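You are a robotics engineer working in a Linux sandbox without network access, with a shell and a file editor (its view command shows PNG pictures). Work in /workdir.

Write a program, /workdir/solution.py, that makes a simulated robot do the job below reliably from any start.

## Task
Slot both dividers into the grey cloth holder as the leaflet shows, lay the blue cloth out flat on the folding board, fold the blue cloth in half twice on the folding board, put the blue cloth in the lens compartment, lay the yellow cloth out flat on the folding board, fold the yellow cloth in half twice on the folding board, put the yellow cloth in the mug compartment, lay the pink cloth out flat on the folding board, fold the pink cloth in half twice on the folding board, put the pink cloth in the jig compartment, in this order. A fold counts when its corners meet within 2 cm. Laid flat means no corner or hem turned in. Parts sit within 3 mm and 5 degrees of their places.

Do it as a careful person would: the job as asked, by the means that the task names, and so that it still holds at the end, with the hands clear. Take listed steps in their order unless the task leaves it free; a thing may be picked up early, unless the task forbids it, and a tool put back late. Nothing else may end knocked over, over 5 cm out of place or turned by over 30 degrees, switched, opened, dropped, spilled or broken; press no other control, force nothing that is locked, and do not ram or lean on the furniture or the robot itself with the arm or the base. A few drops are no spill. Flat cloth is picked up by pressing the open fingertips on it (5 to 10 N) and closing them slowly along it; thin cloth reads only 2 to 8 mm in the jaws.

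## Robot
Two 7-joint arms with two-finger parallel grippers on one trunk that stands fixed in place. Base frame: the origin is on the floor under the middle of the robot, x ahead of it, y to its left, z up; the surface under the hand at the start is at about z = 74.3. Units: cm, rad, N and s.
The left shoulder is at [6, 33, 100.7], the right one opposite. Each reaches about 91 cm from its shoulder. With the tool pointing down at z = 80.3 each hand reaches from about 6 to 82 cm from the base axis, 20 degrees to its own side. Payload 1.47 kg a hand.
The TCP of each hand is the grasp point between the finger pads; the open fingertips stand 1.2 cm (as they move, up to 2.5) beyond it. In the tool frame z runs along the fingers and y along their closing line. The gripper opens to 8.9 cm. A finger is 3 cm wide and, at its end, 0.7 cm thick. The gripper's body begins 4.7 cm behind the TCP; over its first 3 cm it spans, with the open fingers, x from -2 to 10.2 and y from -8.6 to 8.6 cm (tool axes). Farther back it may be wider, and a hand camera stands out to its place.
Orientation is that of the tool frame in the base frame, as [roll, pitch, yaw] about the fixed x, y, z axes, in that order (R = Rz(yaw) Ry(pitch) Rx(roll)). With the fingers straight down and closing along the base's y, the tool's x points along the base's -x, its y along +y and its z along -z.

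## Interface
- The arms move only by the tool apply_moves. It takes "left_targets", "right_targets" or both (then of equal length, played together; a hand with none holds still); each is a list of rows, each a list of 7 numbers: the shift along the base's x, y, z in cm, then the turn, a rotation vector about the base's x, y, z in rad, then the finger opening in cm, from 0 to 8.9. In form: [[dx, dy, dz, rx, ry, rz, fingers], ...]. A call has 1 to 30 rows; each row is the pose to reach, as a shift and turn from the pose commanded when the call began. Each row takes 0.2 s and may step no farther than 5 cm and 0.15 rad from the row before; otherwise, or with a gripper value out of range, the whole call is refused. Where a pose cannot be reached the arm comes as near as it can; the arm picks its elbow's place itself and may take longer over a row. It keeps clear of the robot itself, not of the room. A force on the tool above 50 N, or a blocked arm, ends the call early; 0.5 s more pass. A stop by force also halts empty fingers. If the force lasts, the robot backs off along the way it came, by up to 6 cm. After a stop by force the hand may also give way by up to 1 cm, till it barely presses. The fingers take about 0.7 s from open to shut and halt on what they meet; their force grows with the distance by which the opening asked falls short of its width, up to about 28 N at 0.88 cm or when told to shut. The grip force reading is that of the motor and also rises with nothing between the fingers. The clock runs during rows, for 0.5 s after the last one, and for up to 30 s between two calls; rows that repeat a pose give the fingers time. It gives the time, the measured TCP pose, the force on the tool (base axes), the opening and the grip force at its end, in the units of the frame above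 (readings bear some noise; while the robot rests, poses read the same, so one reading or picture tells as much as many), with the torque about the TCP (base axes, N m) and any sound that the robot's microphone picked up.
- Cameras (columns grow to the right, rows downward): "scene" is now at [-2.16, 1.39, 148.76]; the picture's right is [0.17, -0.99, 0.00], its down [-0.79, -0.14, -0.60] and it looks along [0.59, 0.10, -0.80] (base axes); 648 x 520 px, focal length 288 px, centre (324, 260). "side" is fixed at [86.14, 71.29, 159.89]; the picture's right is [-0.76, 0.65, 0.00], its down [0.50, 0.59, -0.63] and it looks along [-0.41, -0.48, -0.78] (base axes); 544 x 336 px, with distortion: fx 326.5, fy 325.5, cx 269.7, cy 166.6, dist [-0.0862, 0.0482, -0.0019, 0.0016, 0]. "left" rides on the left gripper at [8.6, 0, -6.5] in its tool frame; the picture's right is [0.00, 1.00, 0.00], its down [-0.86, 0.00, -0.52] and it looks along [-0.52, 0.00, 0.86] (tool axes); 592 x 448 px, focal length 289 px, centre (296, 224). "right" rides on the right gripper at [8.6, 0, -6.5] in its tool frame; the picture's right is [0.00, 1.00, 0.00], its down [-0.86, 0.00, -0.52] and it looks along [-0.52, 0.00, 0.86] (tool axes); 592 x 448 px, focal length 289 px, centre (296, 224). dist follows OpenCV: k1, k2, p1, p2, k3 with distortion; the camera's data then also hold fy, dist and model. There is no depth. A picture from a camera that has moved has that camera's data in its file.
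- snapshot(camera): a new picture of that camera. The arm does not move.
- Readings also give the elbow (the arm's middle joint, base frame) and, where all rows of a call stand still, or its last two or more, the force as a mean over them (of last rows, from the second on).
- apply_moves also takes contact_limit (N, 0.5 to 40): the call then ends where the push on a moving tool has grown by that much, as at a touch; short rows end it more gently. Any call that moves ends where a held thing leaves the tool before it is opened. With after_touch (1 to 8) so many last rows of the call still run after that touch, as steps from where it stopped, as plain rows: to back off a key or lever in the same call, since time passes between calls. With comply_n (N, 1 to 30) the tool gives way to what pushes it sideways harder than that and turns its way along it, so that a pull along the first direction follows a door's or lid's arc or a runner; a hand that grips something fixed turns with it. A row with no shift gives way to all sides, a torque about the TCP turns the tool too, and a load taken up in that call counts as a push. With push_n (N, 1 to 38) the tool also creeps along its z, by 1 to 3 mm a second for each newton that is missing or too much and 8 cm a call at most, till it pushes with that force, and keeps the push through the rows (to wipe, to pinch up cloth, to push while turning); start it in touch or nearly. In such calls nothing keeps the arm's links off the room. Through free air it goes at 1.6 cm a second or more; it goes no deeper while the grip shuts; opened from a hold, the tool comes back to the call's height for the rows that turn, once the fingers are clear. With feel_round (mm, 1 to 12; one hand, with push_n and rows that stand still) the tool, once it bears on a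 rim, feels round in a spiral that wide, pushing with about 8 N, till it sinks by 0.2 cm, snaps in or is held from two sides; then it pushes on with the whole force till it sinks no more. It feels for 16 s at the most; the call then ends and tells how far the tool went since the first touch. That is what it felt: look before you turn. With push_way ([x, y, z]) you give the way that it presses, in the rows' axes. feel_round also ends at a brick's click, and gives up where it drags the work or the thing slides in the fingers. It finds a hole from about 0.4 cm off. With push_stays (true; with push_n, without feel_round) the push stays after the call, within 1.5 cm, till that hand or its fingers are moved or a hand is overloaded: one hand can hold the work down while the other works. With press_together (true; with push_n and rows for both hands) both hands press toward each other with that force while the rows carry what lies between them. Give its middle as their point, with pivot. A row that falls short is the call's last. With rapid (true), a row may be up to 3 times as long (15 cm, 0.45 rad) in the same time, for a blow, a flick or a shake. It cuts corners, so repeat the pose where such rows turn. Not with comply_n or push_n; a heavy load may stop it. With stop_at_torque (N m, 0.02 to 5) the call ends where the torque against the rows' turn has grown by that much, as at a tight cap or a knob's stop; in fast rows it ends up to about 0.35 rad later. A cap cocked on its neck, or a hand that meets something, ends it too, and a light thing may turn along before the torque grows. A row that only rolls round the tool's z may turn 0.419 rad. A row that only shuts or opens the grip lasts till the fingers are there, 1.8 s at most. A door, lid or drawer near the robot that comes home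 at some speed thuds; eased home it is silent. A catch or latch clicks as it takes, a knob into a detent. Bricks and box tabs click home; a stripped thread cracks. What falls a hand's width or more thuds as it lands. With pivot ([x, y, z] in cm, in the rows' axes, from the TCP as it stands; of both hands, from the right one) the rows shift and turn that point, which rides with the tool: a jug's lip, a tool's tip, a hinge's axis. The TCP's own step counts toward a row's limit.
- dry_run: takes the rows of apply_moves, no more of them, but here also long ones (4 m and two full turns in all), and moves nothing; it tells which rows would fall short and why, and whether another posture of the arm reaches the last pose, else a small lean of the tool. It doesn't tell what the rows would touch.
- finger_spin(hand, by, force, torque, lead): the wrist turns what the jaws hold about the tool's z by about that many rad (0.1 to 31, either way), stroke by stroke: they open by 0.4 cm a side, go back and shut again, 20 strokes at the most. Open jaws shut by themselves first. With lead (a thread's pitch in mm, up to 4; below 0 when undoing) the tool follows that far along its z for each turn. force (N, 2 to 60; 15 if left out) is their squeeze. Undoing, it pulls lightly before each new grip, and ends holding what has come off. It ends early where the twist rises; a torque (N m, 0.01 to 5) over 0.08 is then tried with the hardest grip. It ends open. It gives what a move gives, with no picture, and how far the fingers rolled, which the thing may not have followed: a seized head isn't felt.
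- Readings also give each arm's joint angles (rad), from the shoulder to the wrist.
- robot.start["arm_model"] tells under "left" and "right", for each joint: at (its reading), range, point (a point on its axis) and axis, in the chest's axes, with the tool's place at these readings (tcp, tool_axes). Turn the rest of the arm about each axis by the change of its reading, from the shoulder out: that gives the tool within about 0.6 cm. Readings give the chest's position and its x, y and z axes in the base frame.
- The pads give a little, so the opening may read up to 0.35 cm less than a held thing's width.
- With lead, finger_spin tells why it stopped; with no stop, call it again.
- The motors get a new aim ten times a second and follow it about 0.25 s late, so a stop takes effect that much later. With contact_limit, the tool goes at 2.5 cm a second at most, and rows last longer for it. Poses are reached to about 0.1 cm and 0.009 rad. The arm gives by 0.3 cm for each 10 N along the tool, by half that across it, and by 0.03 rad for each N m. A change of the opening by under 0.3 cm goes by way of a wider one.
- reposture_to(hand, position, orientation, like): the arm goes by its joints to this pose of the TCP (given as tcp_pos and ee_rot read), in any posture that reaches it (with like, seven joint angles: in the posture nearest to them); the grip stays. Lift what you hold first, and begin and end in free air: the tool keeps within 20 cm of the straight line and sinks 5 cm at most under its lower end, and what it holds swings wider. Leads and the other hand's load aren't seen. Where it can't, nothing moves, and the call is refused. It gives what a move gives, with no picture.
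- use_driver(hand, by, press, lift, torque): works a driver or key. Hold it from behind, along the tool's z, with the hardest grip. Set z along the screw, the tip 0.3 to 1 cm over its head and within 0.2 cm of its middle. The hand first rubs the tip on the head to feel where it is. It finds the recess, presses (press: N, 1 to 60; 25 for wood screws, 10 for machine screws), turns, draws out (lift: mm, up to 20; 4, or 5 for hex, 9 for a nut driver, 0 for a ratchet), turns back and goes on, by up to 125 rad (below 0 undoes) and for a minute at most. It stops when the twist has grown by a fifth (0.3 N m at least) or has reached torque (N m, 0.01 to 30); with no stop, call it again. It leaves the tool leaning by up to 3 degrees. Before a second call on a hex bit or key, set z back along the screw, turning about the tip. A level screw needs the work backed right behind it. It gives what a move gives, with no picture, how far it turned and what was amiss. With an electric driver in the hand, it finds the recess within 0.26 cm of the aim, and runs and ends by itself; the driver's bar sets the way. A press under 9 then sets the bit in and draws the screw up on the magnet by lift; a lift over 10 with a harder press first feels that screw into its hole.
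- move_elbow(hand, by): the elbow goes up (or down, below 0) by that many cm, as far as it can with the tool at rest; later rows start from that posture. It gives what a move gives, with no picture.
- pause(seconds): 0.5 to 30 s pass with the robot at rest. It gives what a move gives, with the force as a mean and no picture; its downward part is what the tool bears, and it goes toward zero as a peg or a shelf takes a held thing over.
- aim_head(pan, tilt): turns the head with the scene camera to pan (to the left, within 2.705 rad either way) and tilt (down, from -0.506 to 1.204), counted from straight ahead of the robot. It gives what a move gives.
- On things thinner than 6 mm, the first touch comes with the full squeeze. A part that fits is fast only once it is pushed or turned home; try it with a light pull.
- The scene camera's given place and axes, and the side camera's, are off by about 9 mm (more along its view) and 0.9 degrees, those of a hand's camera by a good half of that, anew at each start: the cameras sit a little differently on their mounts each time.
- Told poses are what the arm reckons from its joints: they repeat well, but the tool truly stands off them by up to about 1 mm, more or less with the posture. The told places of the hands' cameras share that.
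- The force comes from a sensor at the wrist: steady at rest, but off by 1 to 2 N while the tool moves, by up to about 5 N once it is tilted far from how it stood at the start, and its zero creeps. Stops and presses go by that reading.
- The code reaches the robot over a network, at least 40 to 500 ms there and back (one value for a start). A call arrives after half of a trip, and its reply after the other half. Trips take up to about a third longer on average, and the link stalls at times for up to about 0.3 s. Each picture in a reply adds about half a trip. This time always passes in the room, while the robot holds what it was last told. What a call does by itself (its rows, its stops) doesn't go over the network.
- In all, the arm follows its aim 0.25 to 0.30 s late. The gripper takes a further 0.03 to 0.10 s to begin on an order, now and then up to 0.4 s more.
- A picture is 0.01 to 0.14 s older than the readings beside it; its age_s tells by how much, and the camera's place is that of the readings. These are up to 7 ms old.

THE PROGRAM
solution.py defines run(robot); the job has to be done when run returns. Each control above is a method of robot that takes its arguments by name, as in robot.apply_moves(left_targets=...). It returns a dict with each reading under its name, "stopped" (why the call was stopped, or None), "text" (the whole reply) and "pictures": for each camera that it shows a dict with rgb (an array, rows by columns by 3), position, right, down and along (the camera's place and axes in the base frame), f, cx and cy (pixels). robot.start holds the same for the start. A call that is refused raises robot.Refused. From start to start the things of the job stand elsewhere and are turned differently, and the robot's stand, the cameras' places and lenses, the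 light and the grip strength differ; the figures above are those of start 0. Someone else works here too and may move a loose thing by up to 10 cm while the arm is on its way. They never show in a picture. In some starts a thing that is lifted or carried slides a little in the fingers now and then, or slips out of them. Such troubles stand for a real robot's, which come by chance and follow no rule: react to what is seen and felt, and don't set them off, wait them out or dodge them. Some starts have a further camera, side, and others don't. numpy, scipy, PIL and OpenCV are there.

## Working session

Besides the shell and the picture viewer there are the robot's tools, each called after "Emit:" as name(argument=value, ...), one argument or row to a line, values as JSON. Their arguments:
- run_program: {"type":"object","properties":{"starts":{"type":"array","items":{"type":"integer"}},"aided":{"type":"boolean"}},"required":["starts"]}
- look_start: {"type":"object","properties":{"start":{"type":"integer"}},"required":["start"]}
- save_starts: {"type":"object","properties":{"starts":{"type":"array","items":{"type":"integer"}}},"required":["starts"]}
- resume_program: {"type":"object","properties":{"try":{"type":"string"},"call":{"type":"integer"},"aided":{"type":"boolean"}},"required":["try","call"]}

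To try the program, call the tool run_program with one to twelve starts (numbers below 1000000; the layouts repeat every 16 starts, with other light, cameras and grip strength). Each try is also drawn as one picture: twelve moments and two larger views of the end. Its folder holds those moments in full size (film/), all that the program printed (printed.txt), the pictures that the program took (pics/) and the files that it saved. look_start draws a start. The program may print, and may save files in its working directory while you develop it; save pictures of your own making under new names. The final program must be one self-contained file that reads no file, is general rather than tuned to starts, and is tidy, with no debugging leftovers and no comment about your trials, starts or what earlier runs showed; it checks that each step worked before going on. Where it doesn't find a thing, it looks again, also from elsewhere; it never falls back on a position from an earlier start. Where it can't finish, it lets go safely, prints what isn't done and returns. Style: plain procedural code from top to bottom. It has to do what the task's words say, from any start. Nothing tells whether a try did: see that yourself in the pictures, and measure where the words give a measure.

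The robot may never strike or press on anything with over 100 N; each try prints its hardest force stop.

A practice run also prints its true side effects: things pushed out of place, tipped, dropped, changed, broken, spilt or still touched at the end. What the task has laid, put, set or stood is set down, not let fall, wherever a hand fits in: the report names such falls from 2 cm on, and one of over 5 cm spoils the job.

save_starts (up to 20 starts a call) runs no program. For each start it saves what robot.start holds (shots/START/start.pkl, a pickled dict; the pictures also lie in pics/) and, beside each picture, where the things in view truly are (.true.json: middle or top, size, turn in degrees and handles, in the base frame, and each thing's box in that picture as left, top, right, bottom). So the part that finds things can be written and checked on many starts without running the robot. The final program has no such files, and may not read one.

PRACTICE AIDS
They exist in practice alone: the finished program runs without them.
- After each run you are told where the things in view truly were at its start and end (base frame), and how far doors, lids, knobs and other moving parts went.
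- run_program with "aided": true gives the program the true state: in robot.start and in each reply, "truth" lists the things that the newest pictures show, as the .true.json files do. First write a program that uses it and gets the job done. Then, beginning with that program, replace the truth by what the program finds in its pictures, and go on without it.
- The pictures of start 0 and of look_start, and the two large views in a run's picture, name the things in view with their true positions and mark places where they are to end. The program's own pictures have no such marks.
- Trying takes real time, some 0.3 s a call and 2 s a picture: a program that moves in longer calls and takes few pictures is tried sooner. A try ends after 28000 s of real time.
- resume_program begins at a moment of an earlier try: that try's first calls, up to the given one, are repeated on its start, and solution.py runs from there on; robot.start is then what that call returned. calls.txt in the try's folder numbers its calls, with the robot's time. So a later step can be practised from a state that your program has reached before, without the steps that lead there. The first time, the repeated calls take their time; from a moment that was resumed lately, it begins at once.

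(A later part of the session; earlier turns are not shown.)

```bash
cd /workdir && cat src/50_cloth.py
```

```text
# ---------------------------------------------------------------- finding and gripping cloth

V = {}  #D


def on_board(job, xy):
    """Board coordinates of a point or of points."""
    return (np.asarray(xy)[..., :2] - job["board"][:2]) @ np.column_stack(
        [heading(job["board"][3]), heading(job["board"][3] + np.pi / 2)])


def board_point(job, x, y):
    return from_frame(job["board"], [x, y, 0])[:2]


def holder_gap(job, xy):
    """How far a point lies outside the holder."""
    return np.abs(into_frame(job["holder"], [*xy[:2], 0])[:2]).max() - HOLDER / 2


def ground(job, xy):
    """The height of the board or the table at a point."""
    return job["board"][2] if np.abs(on_board(job, xy)).max() < BOARD / 2 + 1 else job["table"]


def nearer_hand(job, xy):
    """The hand on whose side of the board a point lies; on the board, the one that reaches it better."""
    aside = on_board(job, xy)[1]
    if abs(aside) > BOARD / 2:
        return "left" if aside > 0 else "right"
    return min(HANDS, key=lambda h: abs(np.linalg.norm(xy[:2] - job["shoulder"][h][:2]) - 47))


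def seen_whole(view, outline, z):
    """True if neither the picture's border nor the open fingers cut the outline."""
    pixels = project(view, np.column_stack([outline, np.full(len(outline), z)]))
    aside, low = ((pixels - [view["cx"], view["cy"]]) / view["f"]).T
    return in_picture(view, pixels, 4).all() and not np.any((low > 0.13) & (np.abs(aside) > 0.3))


def find_cloth(job, colour, place=None, height=46.0, above=0.2):
    """The cloth's outline, from a close look at where it should be, or else wherever it is."""
    z = job["board"][2] + above

    def finder(view):
        return cloth_outline(view, colour, z)

    for _ in range(5):
        if place is None:
            park(job)
            outline = head_search(job, finder)
            if outline is None:
                outline = hand_search(job, finder, from_frame(job["board"], SEARCH_PLACES))
            if outline is None:
                break
        else:
            hand = nearer_hand(job, place)
            park(job, [OTHER[hand]])
            view = look_at(job, hand, [*place, z], height)
            untwist(job, hand)
            outline = finder(view)
            if outline is not None and seen_whole(view, outline, z):
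                others = (cloth_outline(view, other, z) for other in LABELS if other != colour)
                job["others"] = [other for other in others if other is not None]
                return outline
            height = min(height + 6, 58)
        place = None if outline is None else (outline.min(axis=0) + outline.max(axis=0)) / 2
    raise Unfinished("it is not to be seen")


def still_there(job, hand, colour, outline):
    """True if the cloth round the waiting hand lies as the outline says."""
    view = look(job, hand)
    q = job["pose"][hand]
    middle = q[:2] + heading(q[3])
    points = level_grid(middle - 6, middle + 6, job["board"][2] + 0.4, 1)
    share, seen = resample(view, cloth_share(view, colour), points)
    seen &= project(view, points)[..., 1] < view["cy"] + 0.1 * view["f"]
    depths = np.array([depth_in(outline, point) for point in points[seen]])
    return np.sum(((share[seen] > 0.5) != (depths > 0)) & (np.abs(depths) > 1.0)) < 5


def leaning_along(job, hand, q):
    """The pose, leaning as far as the arm needs, but so that both fingertips stay at one height."""
    way = heading(q[3]) * np.sign(np.cos(q[3] - azimuth(job, hand, q)))
    leant = [changed(q, lean=q[4:6] + lean * way) for lean in np.arange(0, 0.3, 0.03)]
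    return next((p for p in leant if stretch(job, hand, p) < ARM_LENGTH - 1.2), None)


def reaching(job, hand, q):
    leant = leaning_along(job, hand, q)
    return within_reach(job, hand, q) if leant is None else leant


def work_fingers(job, hand, openings, drift, force):
    """Go through these openings while pressing down; the hand shifts by the drift for each cm that they grow."""
    rows = [[*(w - job["opening"][hand]) * np.append(drift, 0), 0, 0, 0, w] for w in openings]
    send(job, {hand: rows}, push_n=force, push_way=DOWN)


def holds_cloth(job, hands):
    return all(0.02 < job["reply"][h + "_opening"] < 2.2 for h in hands)


def hover(job, grips):
    """Bring the open hands over their grips."""
    return move(job, {h: reaching(job, h, changed(q, by=(0, 0, 10))) for h, q in grips.items()}, hold=1)


def pinch(job, hand, grip, drift):
    """Press the open fingers on the cloth and shut them. True if they then hold some."""
    above = 4.5 if holder_gap(job, grip) > 2 else 8
    if not move(job, {hand: changed(reaching(job, hand, grip), by=(0, 0, above))}):
        return False
    touch_down(job, hand, grip[2] - 1.0, step=0.4)
    work_fingers(job, hand, np.clip(np.arange(grip[6] + 1, -2, -0.5), 0, grip[6]), drift, 5.5)
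    return holds_cloth(job, [hand])


def holding_pose(job, hand, xy, z, yaw, lean):
    """The shut pose whose lowest point is at this height."""
    q = reaching(job, hand, pose(xy, z, yaw, lean))
    return changed(q, by=(0, 0, np.abs(tool_axes(q)[2, :2]) @ (FINGER / 2, 0.7)))


def let_cloth_go(job, hands, opening=4.5):
    """Open the fingers just clear of what is under them and take the hands up."""
    rise(job, hands, job["board"][2] + 0.8)
    move(job, {h: changed(commanded(job, h), opening=max(opening, job["opening"][h])) for h in hands}, hold=3)
    clear_cloth(job, hands)


def clear_cloth(job, hands):
    rise(job, hands, job["board"][2] + 5, step=1.5)
    rise(job, hands, job["board"][2] + 11)


def slide(job, ways):
    """Press the fingertips on the cloth at their first poses and slide it along through the others."""
    ways = {h: [reaching(job, h, q) for q in way] for h, way in ways.items()}
    park(job, [h for h in HANDS if h not in ways])
    if hover(job, {h: way[0] for h, way in ways.items()}) and move(
            job, {h: changed(way[0], by=(0, 0, 2.5)) for h, way in ways.items()}):
        for hand, way in ways.items():
            touch_down(job, hand, way[0][2] - 1.8, force=4, step=0.4)
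        ways = {h: [changed(q, z=job["pose"][h][2]) for q in way[:1] * 3 + way] for h, way in ways.items()}
        move(job, ways, step=1.0, turn=0.1, hold=1, push_n=6, push_way=DOWN)
    clear_cloth(job, ways)


def shove(job, point, along, goal, turn):
    """Slide and turn the cloth under one hand, with its open fingertips one behind the other along a direction."""
    hand = nearer_hand(job, goal)
    yaw = wrapped(along + np.pi / 2, azimuth(job, hand, goal) - turn / 2, np.pi)
    first = pose(point, job["board"][2], yaw, opening=8.5)
    slide(job, {hand: [first, changed(first, xy=goal, yaw=yaw + turn)]})


def room_on(job, outline, direction):
    """How far one can go from the middle of the cloth while staying well on it and on the board."""
    middle = middle_of(outline)
    return next(r for r in np.arange(0, BOARD, 0.5) if depth_in(outline, middle + r * direction) < 2.5
                or np.abs(on_board(job, middle + r * direction)).max() > BOARD / 2 - 1.5)


def swivel(job, outline, turn):
    """Turn the cloth and bring it to the middle of the board, under both hands if there is room for them."""
    farthest = ((outline - middle_of(outline)) @ heading(job["board"][3] - turn)).max()
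    centre, parts = board_point(job, min(CLOTH / 2 - farthest, 0), 0), int(abs(turn) / 1.9) + 1
    turn /= parts
    for _ in range(parts):
        middle = middle_of(outline)
        yaws = job["board"][3] - turn / 2 + (0.95 - abs(turn) / 2) * np.linspace(-1, 1, 7)
        yaw = max(yaws, key=lambda a: sum(room_on(job, outline, outer_side(h, a)) for h in HANDS))
        room = {h: min(room_on(job, outline, outer_side(h, yaw)), 12) for h in HANDS}
        if sum(room.values()) < HANDS_APART + 2:
            shove(job, middle, yaw + np.pi / 2, centre, turn)
        else:
            slide(job, {h: [pose(middle + t * (centre - middle) + room[h] * outer_side(h, yaw + t * turn),
                                 job["board"][2], yaw + t * turn) for t in np.linspace(0, 1, 13)] for h in HANDS})
        outline = centre + (outline - middle) @ np.array([heading(turn), heading(turn + np.pi / 2)])


# ---------------------------------------------------------------- laying a cloth out

def grab(job, hand, outline, point):
    """Pinch a crumpled cloth just inside a corner of its outline. True if it is held."""
    around = outline[np.linalg.norm(outline - point, axis=1) < 7].mean(axis=0)
    inward = bearing(0.8 * around + 0.2 * middle_of(outline) - point)
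    xy = point + 3.6 * heading(inward)
    grip = pose(xy, ground(job, xy), wrapped(inward + np.pi / 2, azimuth(job, hand, xy), np.pi), opening=4.0)
    park(job, [OTHER[hand]])
    if hover(job, {hand: grip}) and pinch(job, hand, grip, (0, 0)):
        mark(job, DBG["colour"], "pinched")  #D
        return True
    let_cloth_go(job, [hand])
    return False


def drag(job, hand, way, turn):
    """Pull the held cloth along points (x, y, height) of the board, turning the hand, and smooth the pinch out."""
    yaws = job["pose"][hand][3] + turn * np.minimum(np.linspace(0, 1.5, len(way)), 1)
    points = from_frame(job["board"], way)
    if move(job, {hand: [reaching(job, hand, pose(p, p[2], yaw)) for p, yaw in zip(points, yaws)]}, step=2.2):
        closing = outer_side(hand, yaws[-1])
        touch_down(job, hand, job["table"] - 0.3)
        work_fingers(job, hand, [0.7] * 3 + list(np.arange(0.7, 5, 0.35)) + [4.5],
                     closing * np.sign(closing @ (points[-1] - points[-2])[:2]) / 2, 5)
    let_cloth_go(job, [hand])


def apart_from_others(job, point):
    """How far a point is from the other cloths, including what may be hidden of them."""
    return min((-depth_in(cv2.convexHull(o.astype(np.float32)), point) for o in job["others"]), default=99.0)


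def leading_point(job, outline, towards, attempt):
    """A point of the outline by which to pull the cloth that way: a corner if there is one, away from other cloths."""
    middle = middle_of(outline)
    choice = [(c["place"], c["flaw"]) for c in corners_of(outline)] + [(point, 1.7) for point in outline[::25]]
    costs = [flaw - 2.5 * unit(point - middle) @ unit(towards) + max(9 - apart_from_others(job, point), 0) / 2
             for point, flaw in choice]
    return choice[np.argsort(costs)[attempt // 2 % 3]][0]


def fetch_cloth(job, outline, attempt):
    """Drag a cloth from the table on to the board, which also pulls it open."""
    middle = middle_of(outline)
    hand = nearer_hand(job, middle)
    side = SIDE[hand]
    point = leading_point(job, outline, heading(job["board"][3] - side * 2.0), attempt)
    if grab(job, hand, outline, point):
        x, y = on_board(job, job["pose"][hand])
        way = [(x, y - side, 1.2), (min(x, 6), min(y * side - 3, 18) * side, 1.2), (7, 10 * side, 1.2),
               (7, 4 * side, 1.2), (-1, -4 * side, 1.2), (-7.5, -10.5 * side, 1.1)]
        drag(job, hand, way, wrapped(job["board"][3] - side * 2.36 - bearing(point - middle)))


def pull_open(job, outline, attempt):
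    """Draw a corner of a bunched cloth out as far as the board allows, having made room for that."""
    middle = middle_of(outline)
    point = leading_point(job, outline, heading(2.4 * attempt), 0)
    way = on_board(job, point) - on_board(job, middle)
    end = 12 * way / np.abs(way).max()
    shift = board_point(job, *-0.45 * end) - middle
    shove(job, middle, bearing(point - middle), middle + shift, 0)
    hand = nearer_hand(job, job["board"])
    if grab(job, hand, outline + shift, point + shift):
        start = on_board(job, job["pose"][hand])
        drag(job, hand, [(*start, 2), (*(start + end) / 2, 3), (*end, 1.2)], 0)


def wall_gap(job, xy):
    """How far a point is from the holder's walls and from the dividers that are in it."""
    local = np.abs(into_frame(job["holder"], [*xy[:2], 0])[:2])
    return max(holder_gap(job, xy), min(*local[:job["slotted"]], *HOLDER / 2 - local))


def free_spot(job, outline):
    """Where a cloth that lies in or on the holder can be pinched clear of the walls, and the hand's yaw for it."""
    middle = middle_of(outline)
    choice = [middle + share * (point - middle) for share in (0, 0.3, 0.6) for point in outline[::40]]
    xy = max(choice, key=lambda p: min(wall_gap(job, p), 6) + min(depth_in(outline, p), 2.5))
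    return xy, max(job["holder"][3] + np.array([0, np.pi / 2]),
                   key=lambda a: min(wall_gap(job, xy + 3 * outer_side(h, a)) for h in HANDS))


def lift_out(job, xy, leading):
    """Pinch a cloth in the holder and lay it on the board without turning it, moving in the leading direction."""
    hand = nearer_hand(job, xy)
    grip = pose(xy, ground(job, xy), wrapped(leading, azimuth(job, hand, xy), np.pi), opening=4.5)
    park(job, [OTHER[hand]])
    if hover(job, {hand: grip}) and pinch(job, hand, grip, (0, 0)):
        mark(job, DBG["colour"], "pinched")  #D
        start, way = on_board(job, xy), heading(leading - job["board"][3])
        course = [(*start - 4 * way, 9), (*start - 4 * way, HANG + 3)]
        drag(job, hand, course + [(*x * way, z) for x, z in ((-6, HANG + 3), (-6, 12), (0, 6), (7, 1.8))], 0)
    else:
        let_cloth_go(job, [hand])


def hook(job, hand, point, inward):
    """Pin the cloth with one finger and sweep the other in over its edge, lower each time. True once it catches a layer."""
    xy = point + 1.4 * heading(inward)
    grip = pose(xy, ground(job, xy), wrapped(inward + np.pi / 2, azimuth(job, hand, xy), np.pi), opening=5.6)
    park(job, [OTHER[hand]])
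    hover(job, {hand: grip})
    for roll in (0.1, 0.07, 0.045, 0.02, 0, -0.03):
        if pinch(job, hand, changed(grip, lean=-roll * heading(inward)), -heading(inward) / 2):
            V["roll"] = roll; mark(job, DBG["colour"], "hooked")  #D
            return True
        rise(job, [hand], grip[2] + 3)
    clear_cloth(job, [hand])
    return False


def point_on_side(outline, side, share):
    a, b = edge_towards(quadrangle(outline), side)[:2]
    return outline[np.linalg.norm(outline - (a + share * (b - a)), axis=1).argmin()]


def peel(job, colour, side, share=0.5):
    """Open a fold: make room, hook the top layer at a share of one side and turn it back across the cloth."""
    outline = find_cloth(job, colour, job["board"][:2])
    mark(job, colour, "peel")  #D
    middle, way = middle_of(outline), heading(side - job["board"][3])
    end = -12.5 * way
    shift = (board_point(job, *-end) - point_on_side(outline, side, share)) @ heading(side)
    shove(job, middle, side + np.pi / 2, board_point(job, *(on_board(job, middle) @ way + shift) * way), 0)
    outline = find_cloth(job, colour, job["board"][:2])
    hand = nearer_hand(job, job["board"])
    if hook(job, hand, point_on_side(outline, side, share), side + np.pi):
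        start = on_board(job, job["pose"][hand])
        height = np.linalg.norm(end - start) / 3
        drag(job, hand, [(*start + t * (end - start), z) for t, z in ((0.02, 2), (0.3, height), (0.6, height), (1, 1.3))], 0)


def hem_grips(job, ends):
    """Both hands' grips at the ends of a hem, and how far apart they are once shut.

    The fingers close along the hem, or aslant as far as it takes to keep the hands apart."""
    span, inward = np.linalg.norm(ends[1] - ends[0]), bearing(ends[1] - ends[0]) + np.pi / 2
    along = np.clip((span - HANDS_APART) / 2, INSET, BITE)
    across = np.sqrt(BITE ** 2 + INSET ** 2 - along ** 2)
    slant = np.pi / 2 * (BITE - along) / (BITE - INSET)
    grips = {}
    for hand, corner in zip(("right", "left"), ends):
        yaw = wrapped(inward + np.pi, job["board"][3]) + SIDE[hand] * slant
        xy = corner + across * heading(inward) + along * heading(inward + SIDE[hand] * np.pi / 2)
        grips[hand] = pose(xy + 2 * outer_side(hand, yaw), ground(job, xy), yaw, opening=4.0)
    return grips, span - 2 * along


def outer_side(hand, yaw):
    """The direction from the inner finger to the outer one, of a hand that holds a hem."""
    return heading(yaw + SIDE[hand] * np.pi / 2)


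def take_hem(job, colour, outline, grips):
    """Pinch the cloth with each hand, the inner finger staying put, and raise it a little. Unless both hold it, it is let go."""
    if not (hover(job, grips) and all(still_there(job, h, colour, outline) for h in HANDS)):
        return False
    for hand, grip in grips.items():
        for _ in range(2):
            if pinch(job, hand, grip, outer_side(hand, grip[3]) / 2):
                break
            rise(job, [hand], grip[2] + 5.5)
    if holds_cloth(job, HANDS):
        mark(job, colour, "pinched")  #D
        back = -heading(np.mean([job["pose"][h][3] for h in HANDS]))
        move(job, {h: changed(job["pose"][h], by=(*2 * back, 4)) for h in HANDS}, step=1.5)
        if holds_cloth(job, HANDS):
            return True
        move(job, {h: changed(job["pose"][h], by=-2 * back, z=grips[h][2] + 1) for h in HANDS}, step=1.5)
    let_cloth_go(job, HANDS)
    return False


def draw_out(job, apart, course, lean=0.0):
    """Lift the hem that the hands hold, set it square across the board and take it along a course of (x, height)."""
    outward = np.mean([job["pose"][h][3] for h in HANDS])
    rising = min(job["pose"][h][2] for h in HANDS) < job["board"][2] + 10
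    ways = {}
    for hand in HANDS:
        q = job["pose"][hand]
        points = from_frame(job["board"], [(x, SIDE[hand] * apart / 2, z) for x, z in course])
        way = [changed(q, by=-4 * heading(outward), z=job["board"][2] + 12)] if rising else []
        way += [pose(p, p[2], q[3] + job["board"][3] - outward, lean * heading(job["board"][3])) for p in points]
        ways[hand] = [reaching(job, hand, p) for p in way]
    if not move(job, ways, step=2.2):
        move(job, {h: ways[h][-1:] for h in HANDS}, step=2.2)


def shake(job):
    """Swing the cloth that hangs from both hands to and fro, so that its creases fall open."""
    rows = [[*x * heading(job["board"][3]), 0, 0, 0, 0, 0] for x in (3, 6, 0, -6, 0, 6, 0, -6, 0, 4, 0, -2, 0, 0, 0, 0)]
    mark(job, DBG["colour"], "hang")  #D
    send(job, {h: rows for h in HANDS}, rapid=True)
    mark(job, DBG["colour"], "shaken")  #D


def pull_pleat(job, hand, first):
    """Open the fingers on the cloth, the inner one staying put, and ease off so that it doesn't snap back."""
    openings = [first] * 3 + list(np.arange(first, 4.65, 0.35)) + [4.6, 4.2]
    work_fingers(job, hand, openings, outer_side(hand, job["pose"][hand][3]) / 2, 3)


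def steer_hem(job, middle, yaw, apart, course):
    """Take the held hem near its place, by stages of (slack, distance before the place, height, step)."""
    for slack, back, height, step in course:
        places = {h: middle + (apart - slack) / 2 * outer_side(h, yaw) - back * heading(yaw) for h in HANDS}
        yaws = {h: job["pose"][h][3] + yaw - np.mean([job["pose"][g][3] for g in HANDS]) for h in HANDS}
        move(job, {h: holding_pose(job, h, places[h], job["board"][2] + height, yaws[h], -0.03 * outer_side(h, yaws[h]))
                   for h in HANDS}, step=step)
        mark(job, DBG["colour"], "steer %.1f %.1f" % (slack, back))  #D


def lay_hem(job, middle, yaw, apart, height, pulls):
    """Set the pinches down with their flaps trailing outward. In turn one hand pins the cloth, the other flattens it."""
    steer_hem(job, middle, yaw, apart, [(0, 0.3, height + 1.4, 0.9), (1.6, 0, height + 0.5, 0.4), (0, 0, height + 0.35, 0.4)])
    mark(job, DBG["colour"], "held")  #D
    for hand in HANDS:
        touch_down(job, hand, job["table"] - 0.3)
    for hand, first in list(itertools.product(HANDS, (0.7, 2.4)))[:pulls]:
        set_fingers(job, [OTHER[hand]], job["opening"][OTHER[hand]], 3, push_n=9, push_way=DOWN, push_stays=True)
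        if job["opening"][hand] > first:
            lifted = changed(job["pose"][hand], by=(0, 0, 1.6))
            closer = changed(lifted, by=(first - lifted[6]) / 2 * outer_side(hand, lifted[3]), opening=first)
            move(job, {hand: [lifted, lifted, closer, closer, changed(closer, by=(0, 0, -1.3))]}, step=0.8)
            touch_down(job, hand, job["table"] - 0.3, force=2)
        pull_pleat(job, hand, first)
        mark(job, DBG["colour"], "pull %s %d" % (hand, first))  #D
    mark(job, DBG["colour"], "open")  #D
    clear_cloth(job, HANDS)


def spread(job, apart):
    """Shake the held cloth out, wipe its lower end up over the table's edge and draw it out flat over the board."""
    front, end = job["front"], CLOTH / 2 - 3
    room = min(np.linalg.norm(board_point(job, front, 0) - job["shoulder"][h][:2]) - 12.5 for h in HANDS)
    behind = front - np.clip(room, 0, 5)
    draw_out(job, apart, [(-8, HANG + 5)])
    shake(job)
    draw_out(job, apart, [(behind, HANG + 4), (behind, HANG), (behind + 2, HANG - 8)], -0.2)
    draw_out(job, apart, [(front + 7, HANG - 8), (front + 13, HANG - 6), (end - 5, 6), (end - 1.5, 2.5)])
    lay_hem(job, board_point(job, end, 0), job["board"][3], apart, 0, 4)


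def turn_to_far_side(job, edge):
    """The turn of the cloth that would make this edge its far one."""
    return wrapped(job["board"][3] + np.pi / 2 - bearing(edge["ends"][1] - edge["ends"][0]))


def in_both_hands_reach(job, edge):
    corners = on_board(job, edge["ends"])
    return (abs(turn_to_far_side(job, edge)) < 0.75 and np.abs(corners[:, 0]).max() < BOARD / 2 + 1
            and min(apart_from_others(job, corner) for corner in edge["ends"]) > 2
            and min(holder_gap(job, corner) for corner in edge["ends"]) > 3)


def lay_out(job, colour, place):
    """Work on the cloth till it lies flat and square on the board. Its outline then."""
    spreads = turns = near_misses = stalls = widest = 0
    for attempt in range(60):
        outline = find_cloth(job, colour, place)
        place, middle, area = job["board"][:2], middle_of(outline), area_of(outline) / CLOTH ** 2
        flat = lies_flat(outline, np.clip(near_misses / 6 - 0.3, 0, 1))
        near_misses += lies_flat(outline, 1)
        if area > min(widest + 0.04, 0.8):
            widest, stalls = area, 0
        favour = 3 if flat else 0.3 * turns if turns else (0.2, 0.1, -1)[min(spreads, 2)]
        edge = min(edges_of(outline), default=None,
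                   key=lambda e: e["flaw"] + 0.05 * abs(turn_to_far_side(job, e)) - favour * in_both_hands_reach(job, e))
        if holder_gap(job, middle) <= 2:
            mark(job, colour, "unfold")  #D
            lift_out(job, *free_spot(job, outline))
        elif np.abs(on_board(job, middle)).max() > BOARD / 2:
            mark(job, colour, "fetch")  #D
            fetch_cloth(job, outline, attempt)
        elif stalls > 2 or fills(outline, (CLOTH, CLOTH / 2), 3.2):
            peel(job, colour, job["board"][3])
            widest = spreads = turns = 0
        elif edge is None or turns > 2:
            mark(job, colour, "pull")  #D
            pull_open(job, outline, attempt)
            stalls, turns = stalls + 1, 0
        elif not in_both_hands_reach(job, edge) or flat and np.abs(on_board(job, outline)).max() > BOARD / 2:
            mark(job, colour, "turn%.1f" % turn_to_far_side(job, edge))  #D
            swivel(job, outline, turn_to_far_side(job, edge))
            spreads, turns = 0, turns + 1
        elif flat:
            mark(job, colour, "end")  #D
            return outline
        else:
            mark(job, colour, "spread")  #D
            grips, apart = hem_grips(job, edge["ends"])
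            if take_hem(job, colour, outline, grips):
                spread(job, apart + edge["length"] - edge["span"] - 0.4)
            spreads, stalls, turns = spreads + 1, stalls + 1, 0
    raise Unfinished("it would not lie flat")
```

```bash
cd /workdir && cat src/60_fold.py; cat exp/c3.py exp/e26.py; cat mk.sh
```

```text
# ---------------------------------------------------------------- folding and stowing

def corner_in_view(job, hand, colour, guess, outward):
    """The tip of the corner that points that way near a place, or else the middle of the board."""
    view = look(job, hand)
    points = level_grid(guess - 7, guess + 7, job["board"][2] + 0.4, 10)
    covered = cv2.medianBlur(resample(view, cloth_share(view, colour), points)[0], 3) > 0.5
    found = points[covered, :2]
    return found[(found @ heading(outward)).argmax()] if len(found) else job["board"][:2]


def lower_hem(job, colour):
    """The middle and yaw of the hem that lies ahead of the hands, or None if it is curled or askew."""
    forward = job["board"][3]
    left, right = (corner_in_view(job, h, colour, board_point(job, 7, SIDE[h] * CLOTH / 2), forward + SIDE[h] * np.pi / 4)
                   for h in HANDS)
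    V.update(seen_left=rnd(left - job["board"][:2]), seen_right=rnd(right - job["board"][:2])); mark(job, colour, "servo" if job["pose"]["left"][2] > 79 else "servo2")  #D
    slack, yaw = max(CLOTH - np.linalg.norm(left - right), 0), wrapped(bearing(left - right) - np.pi / 2, forward)
    return ((left + right) / 2, yaw) if slack < 2.2 and abs(yaw - forward) < 0.14 else None


def corners_at(job, colour, outline, direction):
    """The layers' corners, from a close look at the folded cloth's corner that points this way."""
    corner = max(quadrangle(outline), key=lambda point: point @ heading(direction))
    place = np.append(corner, job["board"][2] + 0.7)
    tag, DBG["tag"] = DBG["tag"], "c %s %s %.3f %.3f %.3f" % (DBG["stage"], colour, *corner, direction)  #D
    found = layer_corners(look_at(job, nearer_hand(job, middle_of(outline)), place, 19), colour, place, direction)
    DBG["tag"] = tag; V["gap"] = rnd(gap_between(found)); V["tips"] = rnd([p - job["board"][:2] for p in found]); mark(job, colour, "gap")  #D
    return found


def fold_once(job, colour, outline, attempt):
    """Lift the flat cloth by its far corners, lay its lower half down and bring those corners back on to its end.

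    Gives the outline of the strip, or None if the fold did not come out well."""
    forward = job["board"][3]
    grips, apart = hem_grips(job, edge_towards(quadrangle(outline), forward)[:2])
    apart += 0.3 * (CLOTH - 2 * BITE - apart)
    if not take_hem(job, colour, outline, grips):
        return None
    draw_out(job, apart, [(4, HANG + 4), (15, HANG + 4), (15, HANG - 1), (7, HANG - 5.5), (-8, 7), (-5, 10.5), (-2, 10), (1, 6)])
    hem = lower_hem(job, colour)
    if hem is None or not holds_cloth(job, HANDS):
        spread(job, apart)
        swivel(job, find_cloth(job, colour, job["board"][:2]), np.pi / (1 + attempt % 2))      # curling corners are better held
        return None
    steer_hem(job, *hem, apart, [(0, INSET + 1.5, 2.8, 1.5), (0, INSET + 0.3, 1.7, 0.7)])
    middle, yaw = lower_hem(job, colour) or hem
    lay_hem(job, middle - INSET * heading(yaw) + CREEP * outer_side("left", yaw), yaw, apart, 0.35, 3)
    outline = find_cloth(job, colour, job["board"][:2], 38, 0.4)
    V["fig"] = rnd(on_board(job, quadrangle(outline))); mark(job, colour, "end")  #D
    if fills(outline, (CLOTH, CLOTH / 2), 3.2):
        stacks = [corners_at(job, colour, outline, forward + SIDE[h] * np.pi / 4) for h in HANDS]
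        if all(gap_between(found) < 2.1 and np.ptp(on_board(job, found)[:, 0]) < 1.3 for found in stacks):
            return outline
    stage("U", colour)  #D
    peel(job, colour, forward)
    return None


def unfold(job, colour, stack):
    """Open a cloth on the board that is folded twice and has its four corners in this direction."""
    stage("U", colour)  #D
    forward, outline = job["board"][3], find_cloth(job, colour, job["board"][:2])
    if np.abs(on_board(job, middle_of(outline))).max() < BOARD / 2:
        a, b = edge_towards(quadrangle(outline), stack - np.pi / 4)[:2]
        shove(job, middle_of(outline), bearing(b - a), job["board"][:2], wrapped(forward + np.pi / 2 - bearing(b - a)))
        peel(job, colour, forward + np.pi / 2, 0.35)
        peel(job, colour, forward)


def rolled(hold, xy, z, roll, opening=0.0):
    """The pose with the lower fingertip at a place and the fingers pointing forward by the roll.

    A hold tells which way is forward, to which side the camera stands out and how far the wrist leans to the left."""
    forward, side, pitch = hold
    turn = Rotation.from_euler("xyz", [-pitch, -roll, forward]).as_matrix()
    middle = np.append(xy, z) + turn @ [np.sign(roll) * opening / 2, 0, -drawn_back(opening)]
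    return pose_of(middle, turn @ tool_axes(pose(xy, z, side * np.pi / 2)), forward + side * np.pi / 2, opening)


def scoop(job, hand, point, hold, depth, thickness):
    """Grip the cloth flat where it hangs over the table's edge: one finger lifts it from below, the other shuts on it.

    True if what the fingers then hold is within a range of thickness."""
    corner = FINGER / 2 * np.sin(hold[2])
    under = min(job["front"] - on_board(job, point)[0] - 0.3 - corner * np.sin(SCOOP_ROLL), 0.6 * depth)
    room = np.clip(point[0] - PLATFORM - 3, 0, 1)
    way_in = [(7, 6), (-0.4, 3), (-0.9, 1.2)]
    way_under = [(-0.45, -0.3), (0.55 - room, -2.1 - 0.3 * room), (under - 0.05, -2.2 - 0.7 * room)]
    way_up = [(under, 0.6), (depth - 0.4, 0.9)]

    def take(course, opening=7.9, **options):
        way = [rolled(hold, point + x * heading(hold[0]), job["table"] + corner + z,
                      SCOOP_ROLL - 0.11 * (1 - room) * (z < 0), opening) for x, z in course]
        return move(job, {hand: way}, **options)

    park(job, [OTHER[hand]])
    if take(way_in[:2]):
        under_cloth = take(way_in[2:] + way_under, step=0.5, contact_limit=8) or job["pose"][hand][2] < job["table"] + 1
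        for _ in range(3 * (under_cloth and take(way_up, step=0.5, contact_limit=8))):
            take([(depth, 1.0)], 0, step=0.4, hold=3)
            mark(job, DBG["colour"], "pinched")  #D
            if job["reply"][hand + "_opening"] < thickness[0]:
                break
            if job["reply"][hand + "_opening"] < thickness[1]:
                return True
            take([(depth - 0.2, 1.4)], 2.4, step=0.3, hold=2)       # a hem that stands on edge props the fingers apart
        take(way_up[1:] * int(under_cloth) + way_in[:0:-1], step=0.5)
    take(way_in[:1])
    return False


def grip_at_edge(job, hand, colour, outline, aside, share, hold, layers):
    """Turn the cloth's right side to the robot, slide it out over the table's edge and grip it at a share of its length.

    Gives the cloth's corners, with the two that droop reckoned from the far ones, and the depth of the grip, or None."""
    a, b, c, d = edge_towards(quadrangle(outline), job["board"][3] - np.pi / 2)
    left, right = np.linalg.norm(a - d), np.linalg.norm(b - c)
    lengthwise, misses = layers == 2, 0
    inside = 12.0 if lengthwise else 7.2
    for _ in range(10):
        depth = SCOOP_DEPTH[layers] + 0.6 * (misses > 0)
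        thickness = 0.135 + (0.06 - 0.008 * misses) * layers, 0.31 + 0.06 * layers + 0.15 * misses
        goal = board_point(job, job["front"] - 0.3 - 0.6 * depth + inside, aside)
        outward = bearing(a + b - c - d) if lengthwise else bearing(c - d) - np.pi / 2
        turn = wrapped(job["board"][3] + np.pi - outward)
        point = (a + b) / 2 + ((share - 0.5) * (b - a) @ heading(outward) - inside) * heading(outward)
        log("@edge", rnd(turn), rnd(goal - point), rnd(on_board(job, [a, b, c, d]), 1))  #D
        if abs(turn) > 0.05 * layers or np.any(np.abs(on_board(job, goal) - on_board(job, point)) > (0.35, 1.5)):
            shove(job, point, outward + (not lengthwise) * np.pi / 2, goal, turn)
        elif V.update(fig=rnd(on_board(job, [a, b, c, d])), misses=misses) or mark(job, colour, "ready"): pass  #D
        elif scoop(job, hand, a + share * (b - a), hold, depth, thickness):
            return a, b, c, d, depth
        else:
            misses += 1
        outline = find_cloth(job, colour, goal + (left / 2 - inside) * heading(job["board"][3]), 42, 0.2 * layers)
        mark(job, colour, "shoved")  #D
        a, b, c, d = edge_towards(quadrangle(outline), job["board"][3] + np.pi)
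        if max(abs(np.linalg.norm(a - d) - left), abs(np.linalg.norm(b - c) - right)) > 3.5:
            break
        a, b = d + left * unit(a - d), c + right * unit(b - c)
    return None


def carry(job, hand, way, step, hold=0):
    """Move the hand with the cloth in it. If that is lost on the way, the hand opens and goes up."""
    move(job, {hand: way}, step=step, hold=hold)
    if holds_cloth(job, [hand]):
        return True
    let_cloth_go(job, [hand])
    return False


def slip_out(job, hand, goal, hold, z, roll, travel):
    """Raise the upper finger and draw the lower one out from under the edge."""
    back = -np.sign(roll) * heading(hold[0])
    mark(job, DBG["colour"], "held")  #D
    move(job, {hand: rolled(hold, goal, z, roll, 2.4)}, step=0.3, hold=2)
    move(job, {hand: [rolled(hold, goal + travel * back, z + 0.3, roll * 0.7, 2.4),
                      rolled(hold, goal + (travel + 0.4) * back, z + 5, roll * 0.5, 2.4)]}, step=0.8)
    mark(job, DBG["colour"], "out")  #D


def pin_and_open(job, hand, goal, hold, floor):
    """Hold the cloth down with the upper finger and take the lower one away, so that it drags no layer along."""
    move(job, {hand: rolled(hold, goal, floor + 0.9, 0.26)}, step=0.5)
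    touch_down(job, hand, floor - 0.3)
    mark(job, DBG["colour"], "held")  #D
    z, ahead = job["pose"][hand][2], heading(hold[0])
    way = [rolled(hold, goal + (0.2 - w) * ahead, z - 0.3 * w / (w + 0.7), 0.3 / (w + 0.7), w) for w in (0.5, 0.5, 0.5, 1.2, 1.9, 2.6)]
    move(job, {hand: way}, step=0.2, hold=2)
    mark(job, DBG["colour"], "pinned")  #D
    move(job, {hand: [changed(way[-1], by=(0, 0, 1)), changed(way[-1], by=(*-0.8 * ahead, 5))]}, step=0.8)
    mark(job, DBG["colour"], "out")  #D


def pat(job, hand, point, outward):
    """Press the edge of a cloth down with the shut fingers, coming from inside so that it can't turn in."""
    yaw = job["pose"][hand][3]
    course = [(4.5, 7), (4.5, 3.4), (2.2, 2.4), (1.5, 1.5)]
    move(job, {hand: [holding_pose(job, hand, point - x * heading(outward), job["board"][2] + z, yaw, (0, 0))
                      for x, z in course]}, step=1.5)
    touch_down(job, hand, job["board"][2], step=0.4)
    mark(job, DBG["colour"], "pat")  #D
    clear_cloth(job, [hand])


def midline(job):
    """Where the robot's middle lies across the board."""
    return on_board(job, np.mean(list(job["shoulder"].values()), axis=0))[1]


def fold_again(job, colour, outline, attempt):
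    """Take one end of the strip at the table's edge and lay it on the other end. The outline then, or None."""
    forward, ahead = job["board"][3], heading(job["board"][3])
    aside = np.clip(midline(job) + 8, -8, 8)
    hold = forward, -1, np.clip((midline(job) - aside - 2) / 60, 0, 0.6)
    share, low, roll = 0.55, 1.8 + FINGER / 2 * np.sin(hold[2]), -0.4
    grip = grip_at_edge(job, "left", colour, outline, aside, share, hold, 2)
    if grip is None:
        return None
    a, b, c, d, depth = grip
    point = a + share * (b - a)
    start = point + depth * ahead
    spare = np.linalg.norm(c - b) - CLOTH
    goal = c + (point - b) - (depth + FLAP + spare / 2 + 1.5 * (point - b) @ ahead) * ahead
    arc = [rolled(hold, start + (goal - start) * (t / 2 + (1 - np.cos(np.pi * t)) / 4),
                  job["board"][2] + low - 0.9 * (1 - t) + 8.3 * np.sin(np.pi * t), SCOOP_ROLL + t * (roll - SCOOP_ROLL))
           for t in np.linspace(0, 1, 13)[1:]]
    if not carry(job, "left", arc[:6], 1.6):
        return None
    lowest = corner_in_view(job, "left", colour, c, forward - np.pi / 4)
    V["lowest"] = rnd(lowest - job["board"][:2]); mark(job, colour, "apex")  #D
    slid = np.clip((lowest - c) @ ahead, -1.2, 0.5) * ahead
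    if not carry(job, "left", [changed(q, by=slid) for q in arc[6:]], 1.6):
        return None
    slip_out(job, "left", goal + slid, hold, job["board"][2] + low, roll, depth + 0.5)
    pat(job, "left", c + slid + 1.7 * unit(d - c), forward)
    outline = find_cloth(job, colour, (c + d) / 2 - CLOTH / 4 * ahead, 30, 0.8)
    V["fig"] = rnd(on_board(job, quadrangle(outline))); mark(job, colour, "end")  #D
    if fills(outline, (CLOTH / 2 + 0.5, CLOTH / 2 + 0.5), 2.8):
        found = corners_at(job, colour, outline, forward - np.pi / 4)
        V["gap"] = rnd(gap_between(found + [lowest])); mark(job, colour, "gap")  #D
        if found and gap_between(found + [lowest]) < min(1.65 + 0.1 * attempt, 2):
            return outline
    unfold(job, colour, forward - np.pi / 4)
    return None


def stow(job, colour, outline):
    """Take the folded cloth by its hems, tip it up, and tip it down again in its compartment. True if it lies there."""
    forward, centre = job["board"][3], from_frame(job["holder"], LABELS[colour])[:2]
    floor = job["board"][2] + HOLDER_FLOOR
    aside = min(max(midline(job) - 3, -8), midline(job) + 8) if midline(job) < 12 else midline(job) - 7
    hold, share, low, roll = (forward, 1, 0), 0.78, 1.25, 0.42
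    grip = grip_at_edge(job, "right", colour, outline, aside, share, hold, 4)
    if grip is None:
        return False
    a, b, _, _, depth = grip
    point, hang, angles = a + share * (b - a), CLOTH / 2 - 0.3 - depth, np.linspace(0, np.pi / 2, 6)
    up = [rolled(hold, point + (depth + 0.9 * hang * (1 - np.cos(t))) * heading(forward),
                 floor + 1 + hang * np.sin(t), SCOOP_ROLL - 0.15 * t) for t in angles[1:]]
    cramped = np.linalg.norm(centre - job["shoulder"]["right"][:2]) < 50 or centre[0] < PLATFORM + 30
    hold = wrapped(job["holder"][3], forward, np.pi / 2) - cramped * np.pi / 2, 1, 0
    ahead, left = heading(hold[0]), heading(hold[0] + np.pi / 2)
    goal = centre + (depth - 5.3) * ahead - 3.4 * left
    down = [rolled(hold, goal + 0.9 * hang * (1 - np.cos(t)) * ahead, floor + low + (hang + 1 - low) * np.sin(t),
                   roll - 0.15 * t) for t in angles[::-1]]
    down = [within_reach(job, "right", q) for q in [changed(down[0], by=(*-3 * ahead, z)) for z in (9, 2.5)] + down]
    if not (carry(job, "right", up + [changed(up[-1], by=(0, 0, 9))], 1.6) and carry(job, "right", down[:1], 2.5, 2)
            and not mark(job, colour, "up")  #D
            and carry(job, "right", down[1:], 1.2)):
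        return False
    pin_and_open(job, "right", goal, hold, floor)
    pat(job, "right", centre - 6.2 * ahead - 5.0 * left, hold[0] + np.pi)
    outline = find_cloth(job, colour, centre, 30, 0.8)
    V["fig"] = rnd(on_board(job, quadrangle(outline))); mark(job, colour, "end")  #D
    stack = hold[0] - 3 * np.pi / 4
    if (np.linalg.norm(middle_of(outline) - centre) < 2.5 and 0.2 < area_of(outline) / CLOTH ** 2 < 0.33
            and gap_between(corners_at(job, colour, outline, stack)) < 1.95):
        return True
    stage("U", colour); mark(job, colour, "unfold")  #D
    lift_out(job, point_on_side(outline, bearing(left), 0.5) - 2.8 * left, bearing(left))
    unfold(job, colour, stack)
    return False


import os, json
START = int(os.getcwd().split("start")[-1].split("_")[0]) if "start" in os.getcwd() else 0
def mark(job, c, tag):
    t = truth(c + " cloth")
    if t is None: return
    with open("marks.jsonl", "a") as f:
        f.write(json.dumps(dict(start=START, c=c, round=DBG.get("round", 0), call=DBG["calls"], pic=DBG["n"], stage=DBG.get("stage"), tag=tag, K=rnd(np.array(t["own_corners"]) - job["board"][:3]), open=t["lies_open"], top=round(t["top_z"] - 74.3, 1),
            hands={h: rnd(job["pose"][h][:3] - job["board"][:3]) + [job["reply"][h + "_opening"]] for h in HANDS}, V=V, t=job["reply"]["time"])) + "\n")
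def snap(job, hands, tag):
    old = DBG.get("tag"); DBG["tag"] = "z " + tag
    for h in hands: photo(job, h)
    DBG["tag"] = old
def stage(name, c):
    DBG["stage"] = name; DBG["colour"] = c; DBG["tag"] = name + " " + c
def closeup(job, hand, c, xy, tag):
    old = DBG.get("tag"); DBG["tag"] = "c " + tag + " " + c
    look_at(job, hand, [*xy, job["board"][2]], 19)
    DBG["tag"] = old
def corners(c): return np.array(truth(c + " cloth")["own_corners"])[:, :2]
END = 1600
def variants(job, colour, n): pass
_find_cloth = find_cloth
def find_cloth(job, *a):
    if job["reply"]["time"] > END: raise Unfinished("time")
    return _find_cloth(job, *a)
#!/bin/bash
cd /workdir; cat src/*.py exp/dbg.py "$@" > solution.py; python3 -m py_compile solution.py; python3 undefined.py solution.py; date
```

```bash
cd /workdir && cat u.py lc.py t13.py | head -120; python3 u.py 51 gap | cut -c1-600 | head -70
```

```text
from st import *
# u.py N : story of each round
for name,L,t in rounds(sys.argv[1]):
    s=name+' '
    i=idx(t) if ('L','end') in t else None
    for m in L:
        g,st=m['tag'],m['stage']; o=min(99,int(100*m['open'])); K=m['K']
        if re.match('fetch|pull$|turn|spread|unfold',g): s+=g[0]+'%d'%o
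        elif g=='peel': s+=' P%d'%o
        elif g=='hooked': s+='[%.2f %.2f]'%(m['V']['roll'],min(h[3] for h in m['hands'].values()))
        elif g=='end' and st=='L': s+=' flat%d'%o
        elif g=='end' and st=='F1': K=K[i]; s+=' F1 %.1f %.1f'%(D(K[:2]),D(K[2:]))
        elif g=='end': s+=' %s %.1f'%(st,D(K))+(' (%.1f)'%D(K,3) if st=='S' else '')
    print(s,'@%d'%L[-1]['t'],*[L[-1]['V'].get(k) for k in sys.argv[2:]])
from off import *
import json
# lc.py run:start+colour:first:count,... cols px  -> contrast views of the looks
def ctile(p,c,k,text,half=17):
    o=cloth_outline(p,c,74.5); mid=(o.min(0)+o.max(0))/2
    pts=level_grid(mid-half,mid+half,74.5,k); im=resample(p,p['rgb'].astype(np.float32),pts)[0]; mask=resample(p,cloth_share(p,c),pts)[0]>0.5
    g=im.mean(axis=2); med=np.median(g[mask])
    im=np.clip(np.where(mask[...,None],np.clip((g/med-1)*2+1,0.15,2)[...,None]*np.array([140,140,140]),[60,90,60]),0,255).astype(np.uint8)
    for q in p['T'].get(c+' cloth',{}).get('own_corners',[]):
        u=(on_level(p,project(p,q),74.5)[:2]-mid+half)*k; cv2.circle(im,tuple(int(x) for x in u.round()),2,(255,0,0),-1)
    return label(up(im),text)
if __name__=='__main__':
  ims=[]; n=int(sys.argv[2]); k=float(sys.argv[3])
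  for a in sys.argv[1].split(','):
    r,s,c,first,cnt=re.match(r'(\d+):(\d+)(\D):(-?\d+):(\d+)',a).groups(); c={'b':'blue','y':'yellow','p':'pink'}[c]
    d=f'/workdir/runs/{int(r):03d}_start{s}'
    M=[m for m in map(json.loads,open(d+'/marks.jsonl')) if m['c']==c and re.match('fetch|pull$|turn|spread|unfold|end|peel|flap|over',m['tag'])][int(first):][:int(cnt)]
    ims+=[ctile(load(f"{d}/p{m['pic']:03d}.pkl"),c,k,f"{s}{c[0]}{m['round']} {m['pic']} {m['tag']}") for m in M]
  mont(ims,'/workdir/view/a.png',n,1); print(len(ims))
from off import *
import json,glob,sys
D=lambda K,n=2:np.linalg.norm((K[:,None]-K[None])[...,:n],axis=2).max()
P=dict(thr=0.006,noise=2.0,lev=0.7,arm=3.0,disc=9,cov=0.37,z=0.5,z4=0.8,near=4.0,b1=1.2,b2=3.5)
def closeups(runs,stages):
    for n in runs:
        for d in sorted(glob.glob(f'runs/{n:03d}_*')):
            M=[m for m in map(json.loads,open(d+'/marks.jsonl')) if (m['stage'],m['tag'])==('L','end')]
            for l in open(d+'/log.txt'):
                w=l.split()
                if len(w)>9 and w[1]=='photo' and w[4]=='c' and w[5] in stages:
                    p=load(f'{d}/{w[2]}.pkl'); c=w[6]; corner=np.array([float(w[7]),float(w[8])]); out=float(w[9])
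                    if c+' cloth' not in p['T']: continue
                    K=np.array([m for m in M if m['pic']<int(w[2][1:])][-1]['K']); i=[int(np.argmax(K[:,0]*sx+K[:,1]*sy)) for sx,sy in ((-1,1),(1,1),(1,-1),(-1,-1))]
                    K=np.array(p['T'][c+' cloth']['own_corners'])[i]
                    K=K if w[5]!='F1' else K[:2] if out>0 else K[:1:-1]
                    yield f"{n}:{d.split('start')[1]}{c[0]} {w[2][1:]} {w[5]}",c,p,K,np.append(corner,74.3+(P['z'] if w[5]=='F1' else P['z4'])),out
def show(name,c,p,G,corner,out,k=19,half=4.5):
    T=np.array(layer_corners(p,c,corner,out)); S=[]; est=D(T) if len(T) else -1
    mid=corner[:2]-1.5*heading(out)
    pts=level_grid(mid-half,mid+half,corner[2],k); im=resample(p,p['rgb'].astype(np.float32),pts)[0]; mask=resample(p,cloth_share(p,c),pts)[0]>0.5
    g=im.mean(axis=2); med=np.median(g[mask])
    im=np.clip(np.where(mask[...,None],np.clip((g/med-1)*2.5+1,0.2,2)[...,None]*np.array([130,130,130]),[60,90,60]),0,255).astype(np.uint8)
    px=lambda q:tuple(int(x) for x in ((q[:2]-mid+half)*k).round())
    for q in S: cv2.circle(im,px(q),2,(0,255,0),1)
    for j,q in enumerate(T): cv2.circle(im,px(q),5,(0,200,255) if j else (255,255,0),1)
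    for q in G: cv2.circle(im,px(on_level(p,project(p,q),corner[2])),2,(255,0,0),-1)
    err=np.linalg.norm(T[0]-G[-1,:2]) if len(T) else 9
    return D(G),est,err,label(label(up(im),f"{name}"),f"{D(G):.1f} est {est:.1f} e{err:.1f}",30)
if __name__=='__main__':
    for a in sys.argv[3:]: P[a.split('=')[0]]=float(a.split('=')[1])
    R=[show(*x) for x in closeups([int(a) for a in sys.argv[1].split(',')],sys.argv[2].split(','))]
    print(' '.join(f'{a:.1f}/{b:.1f}' for a,b,_,_ in sorted(R,key=lambda r:-r[0]))); print('top err',np.sort([r[2] for r in R])[::-1][:12])
    mont([r[3] for r in sorted(R,key=lambda r:-max(abs(r[0]-r[1]),r[2]))[:27]],'view/a.png',9,1)
176b0 f47t54s56s43t50s50t75s78t69s68t96s98 flat98 F1 1.9 2.2 P52[0.10 0.23] @885 0.73
176b1 s24s25t24s25s48t44s40t70s76t74s75s78t92s92 @1639 0.73
177b0 f53s85 flat99 F1 0.4 1.5 F2 1.0 S 1.0 (1.3) @746 1.08
177y0 f34s66t70s71t95 flat98 F1 0.2 0.9 F2 0.7 S 0.6 (0.7) @1241 0.47
177p0 f99t95s93 flat99 F1 0.4 1.6 F2 2.8 @1618 0.23
178b0 f44t77s81 flat99 F1 0.5 1.3 F2 0.8 S 0.8 (1.4) @507 0.27
178y0 f32f35 P57[0.02 0.44]s30s35t35s38 P45[0.10 0.80]s28t40s42t76t89t86p88t98s96 flat97 F1 0.6 1.5 F2 1.7 P27[0.10 0.96] P47[0.10 0.16] @1594 1.69
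179b0 f50s87 flat99 F1 1.6 0.8 P54[0.02 0.47] @465 0.82
179b1 s32s37s39t43s42t97s98 flat99 F1 0.8 0.9 F2 0.8 S 0.8 (1.2) @1232 0.27
179y0 f33f46s55s76t96s94 flat99 @1648 0.27
180b0 f50s94 flat99 F1 0.6 1.1 F2 1.1 S 1.5 (1.7) @488 1.61
180y0 f31t57s60s55t55s57t70s73s89t84s85s87t87s86t84s84s88t89s90s96 @1634 1.61
181b0 f44s77 flat99 F1 0.7 0.9 F2 2.6 P28[0.10 0.89] P52[0.04 0.24] @572 2.57
181b1 s74t96s96s96t97s98s99t98s98s98t98s99s99t98s98s98 @1624 2.57
182b0 f50t76s91 flat99 F1 1.8 1.9 F2 2.1 P28[0.10 0.32] P34[0.10 0.72] @548 1.82
182b1 t38s38s28t28s28 P28[0.10 0.80]t20s21s21t44s49s93t94s94s95t96s96s96t95s96 flat97 @1656 1.82
183b0 f44t88s89 flat99 F1 0.9 1.4 F2 1.0 S 1.5 (1.7) @617 1.41
183y0 f34s61s70 flat97 F1 0.6 1.2 F2 3.1 P27[0.10 0.35] P50[0.07 0.24] @1112 3.89
183y1 s73 flat98 F1 0.5 1.9 F2 1.6 S 2.2 (2.3)u27 P25[0.10 0.32] P45[0.10 0.73] @1599 2.3
186b0 f52s93 flat99 F1 0.2 1.5 F2 1.5 S 1.1 (1.6) @579 0.95
186y0 f33s59t66s67s92t94s94 flat97 F1 2.1 0.4 P51[0.10 0.23] @1081 0.2
186y1 s68t99 flat98 F1 1.3 2.3 P50[0.04 0.23] @1310 0.2
186y2 s73t95s96 flat97 F1 0.8 1.3 P51 @1598 1.33
189b0 f52t76s88 flat99 F1 1.9 1.9 F2 2.5 P28[0.10 0.78] P32[0.10 0.15] @621 1.98
189b1 t46t50s51t63t65s67t97s96 flat97 F1 1.6 2.0 P53[0.10 0.33] @1135 1.98
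189b2 s26s28t28s30 P28[0.10 0.67]s25s27 @1611 1.98
190b0 f46t76s76 flat99 F1 1.0 1.0 F2 1.1 S 1.6 (1.6) @528 1.52
190y0 f32s73 flat98 F1 1.7 2.3 P51[0.10 0.19] @744 2.26
190y1 s77 flat99 F1 0.3 1.2 F2 1.3 S 1.2 (1.4) @1051 1.21
190p0 f99t92s93 flat99 @1270 1.21
190p1  flat99 F1 0.6 0.5 F2 1.0 S 0.8 (1.1) @1507 0.78
191b0 f49t91s91 flat99 F1 0.2 0.8 F2 4.6 S 4.7 (4.7) @534 0.09
191y0 f33f40s59s65t63s67t80s81s83t82s83 flat98 F1 1.4 2.4 P50[0.04 0.64] @1298 2.53
191y1 s25t27s28s28 P28 @1596 2.53
```

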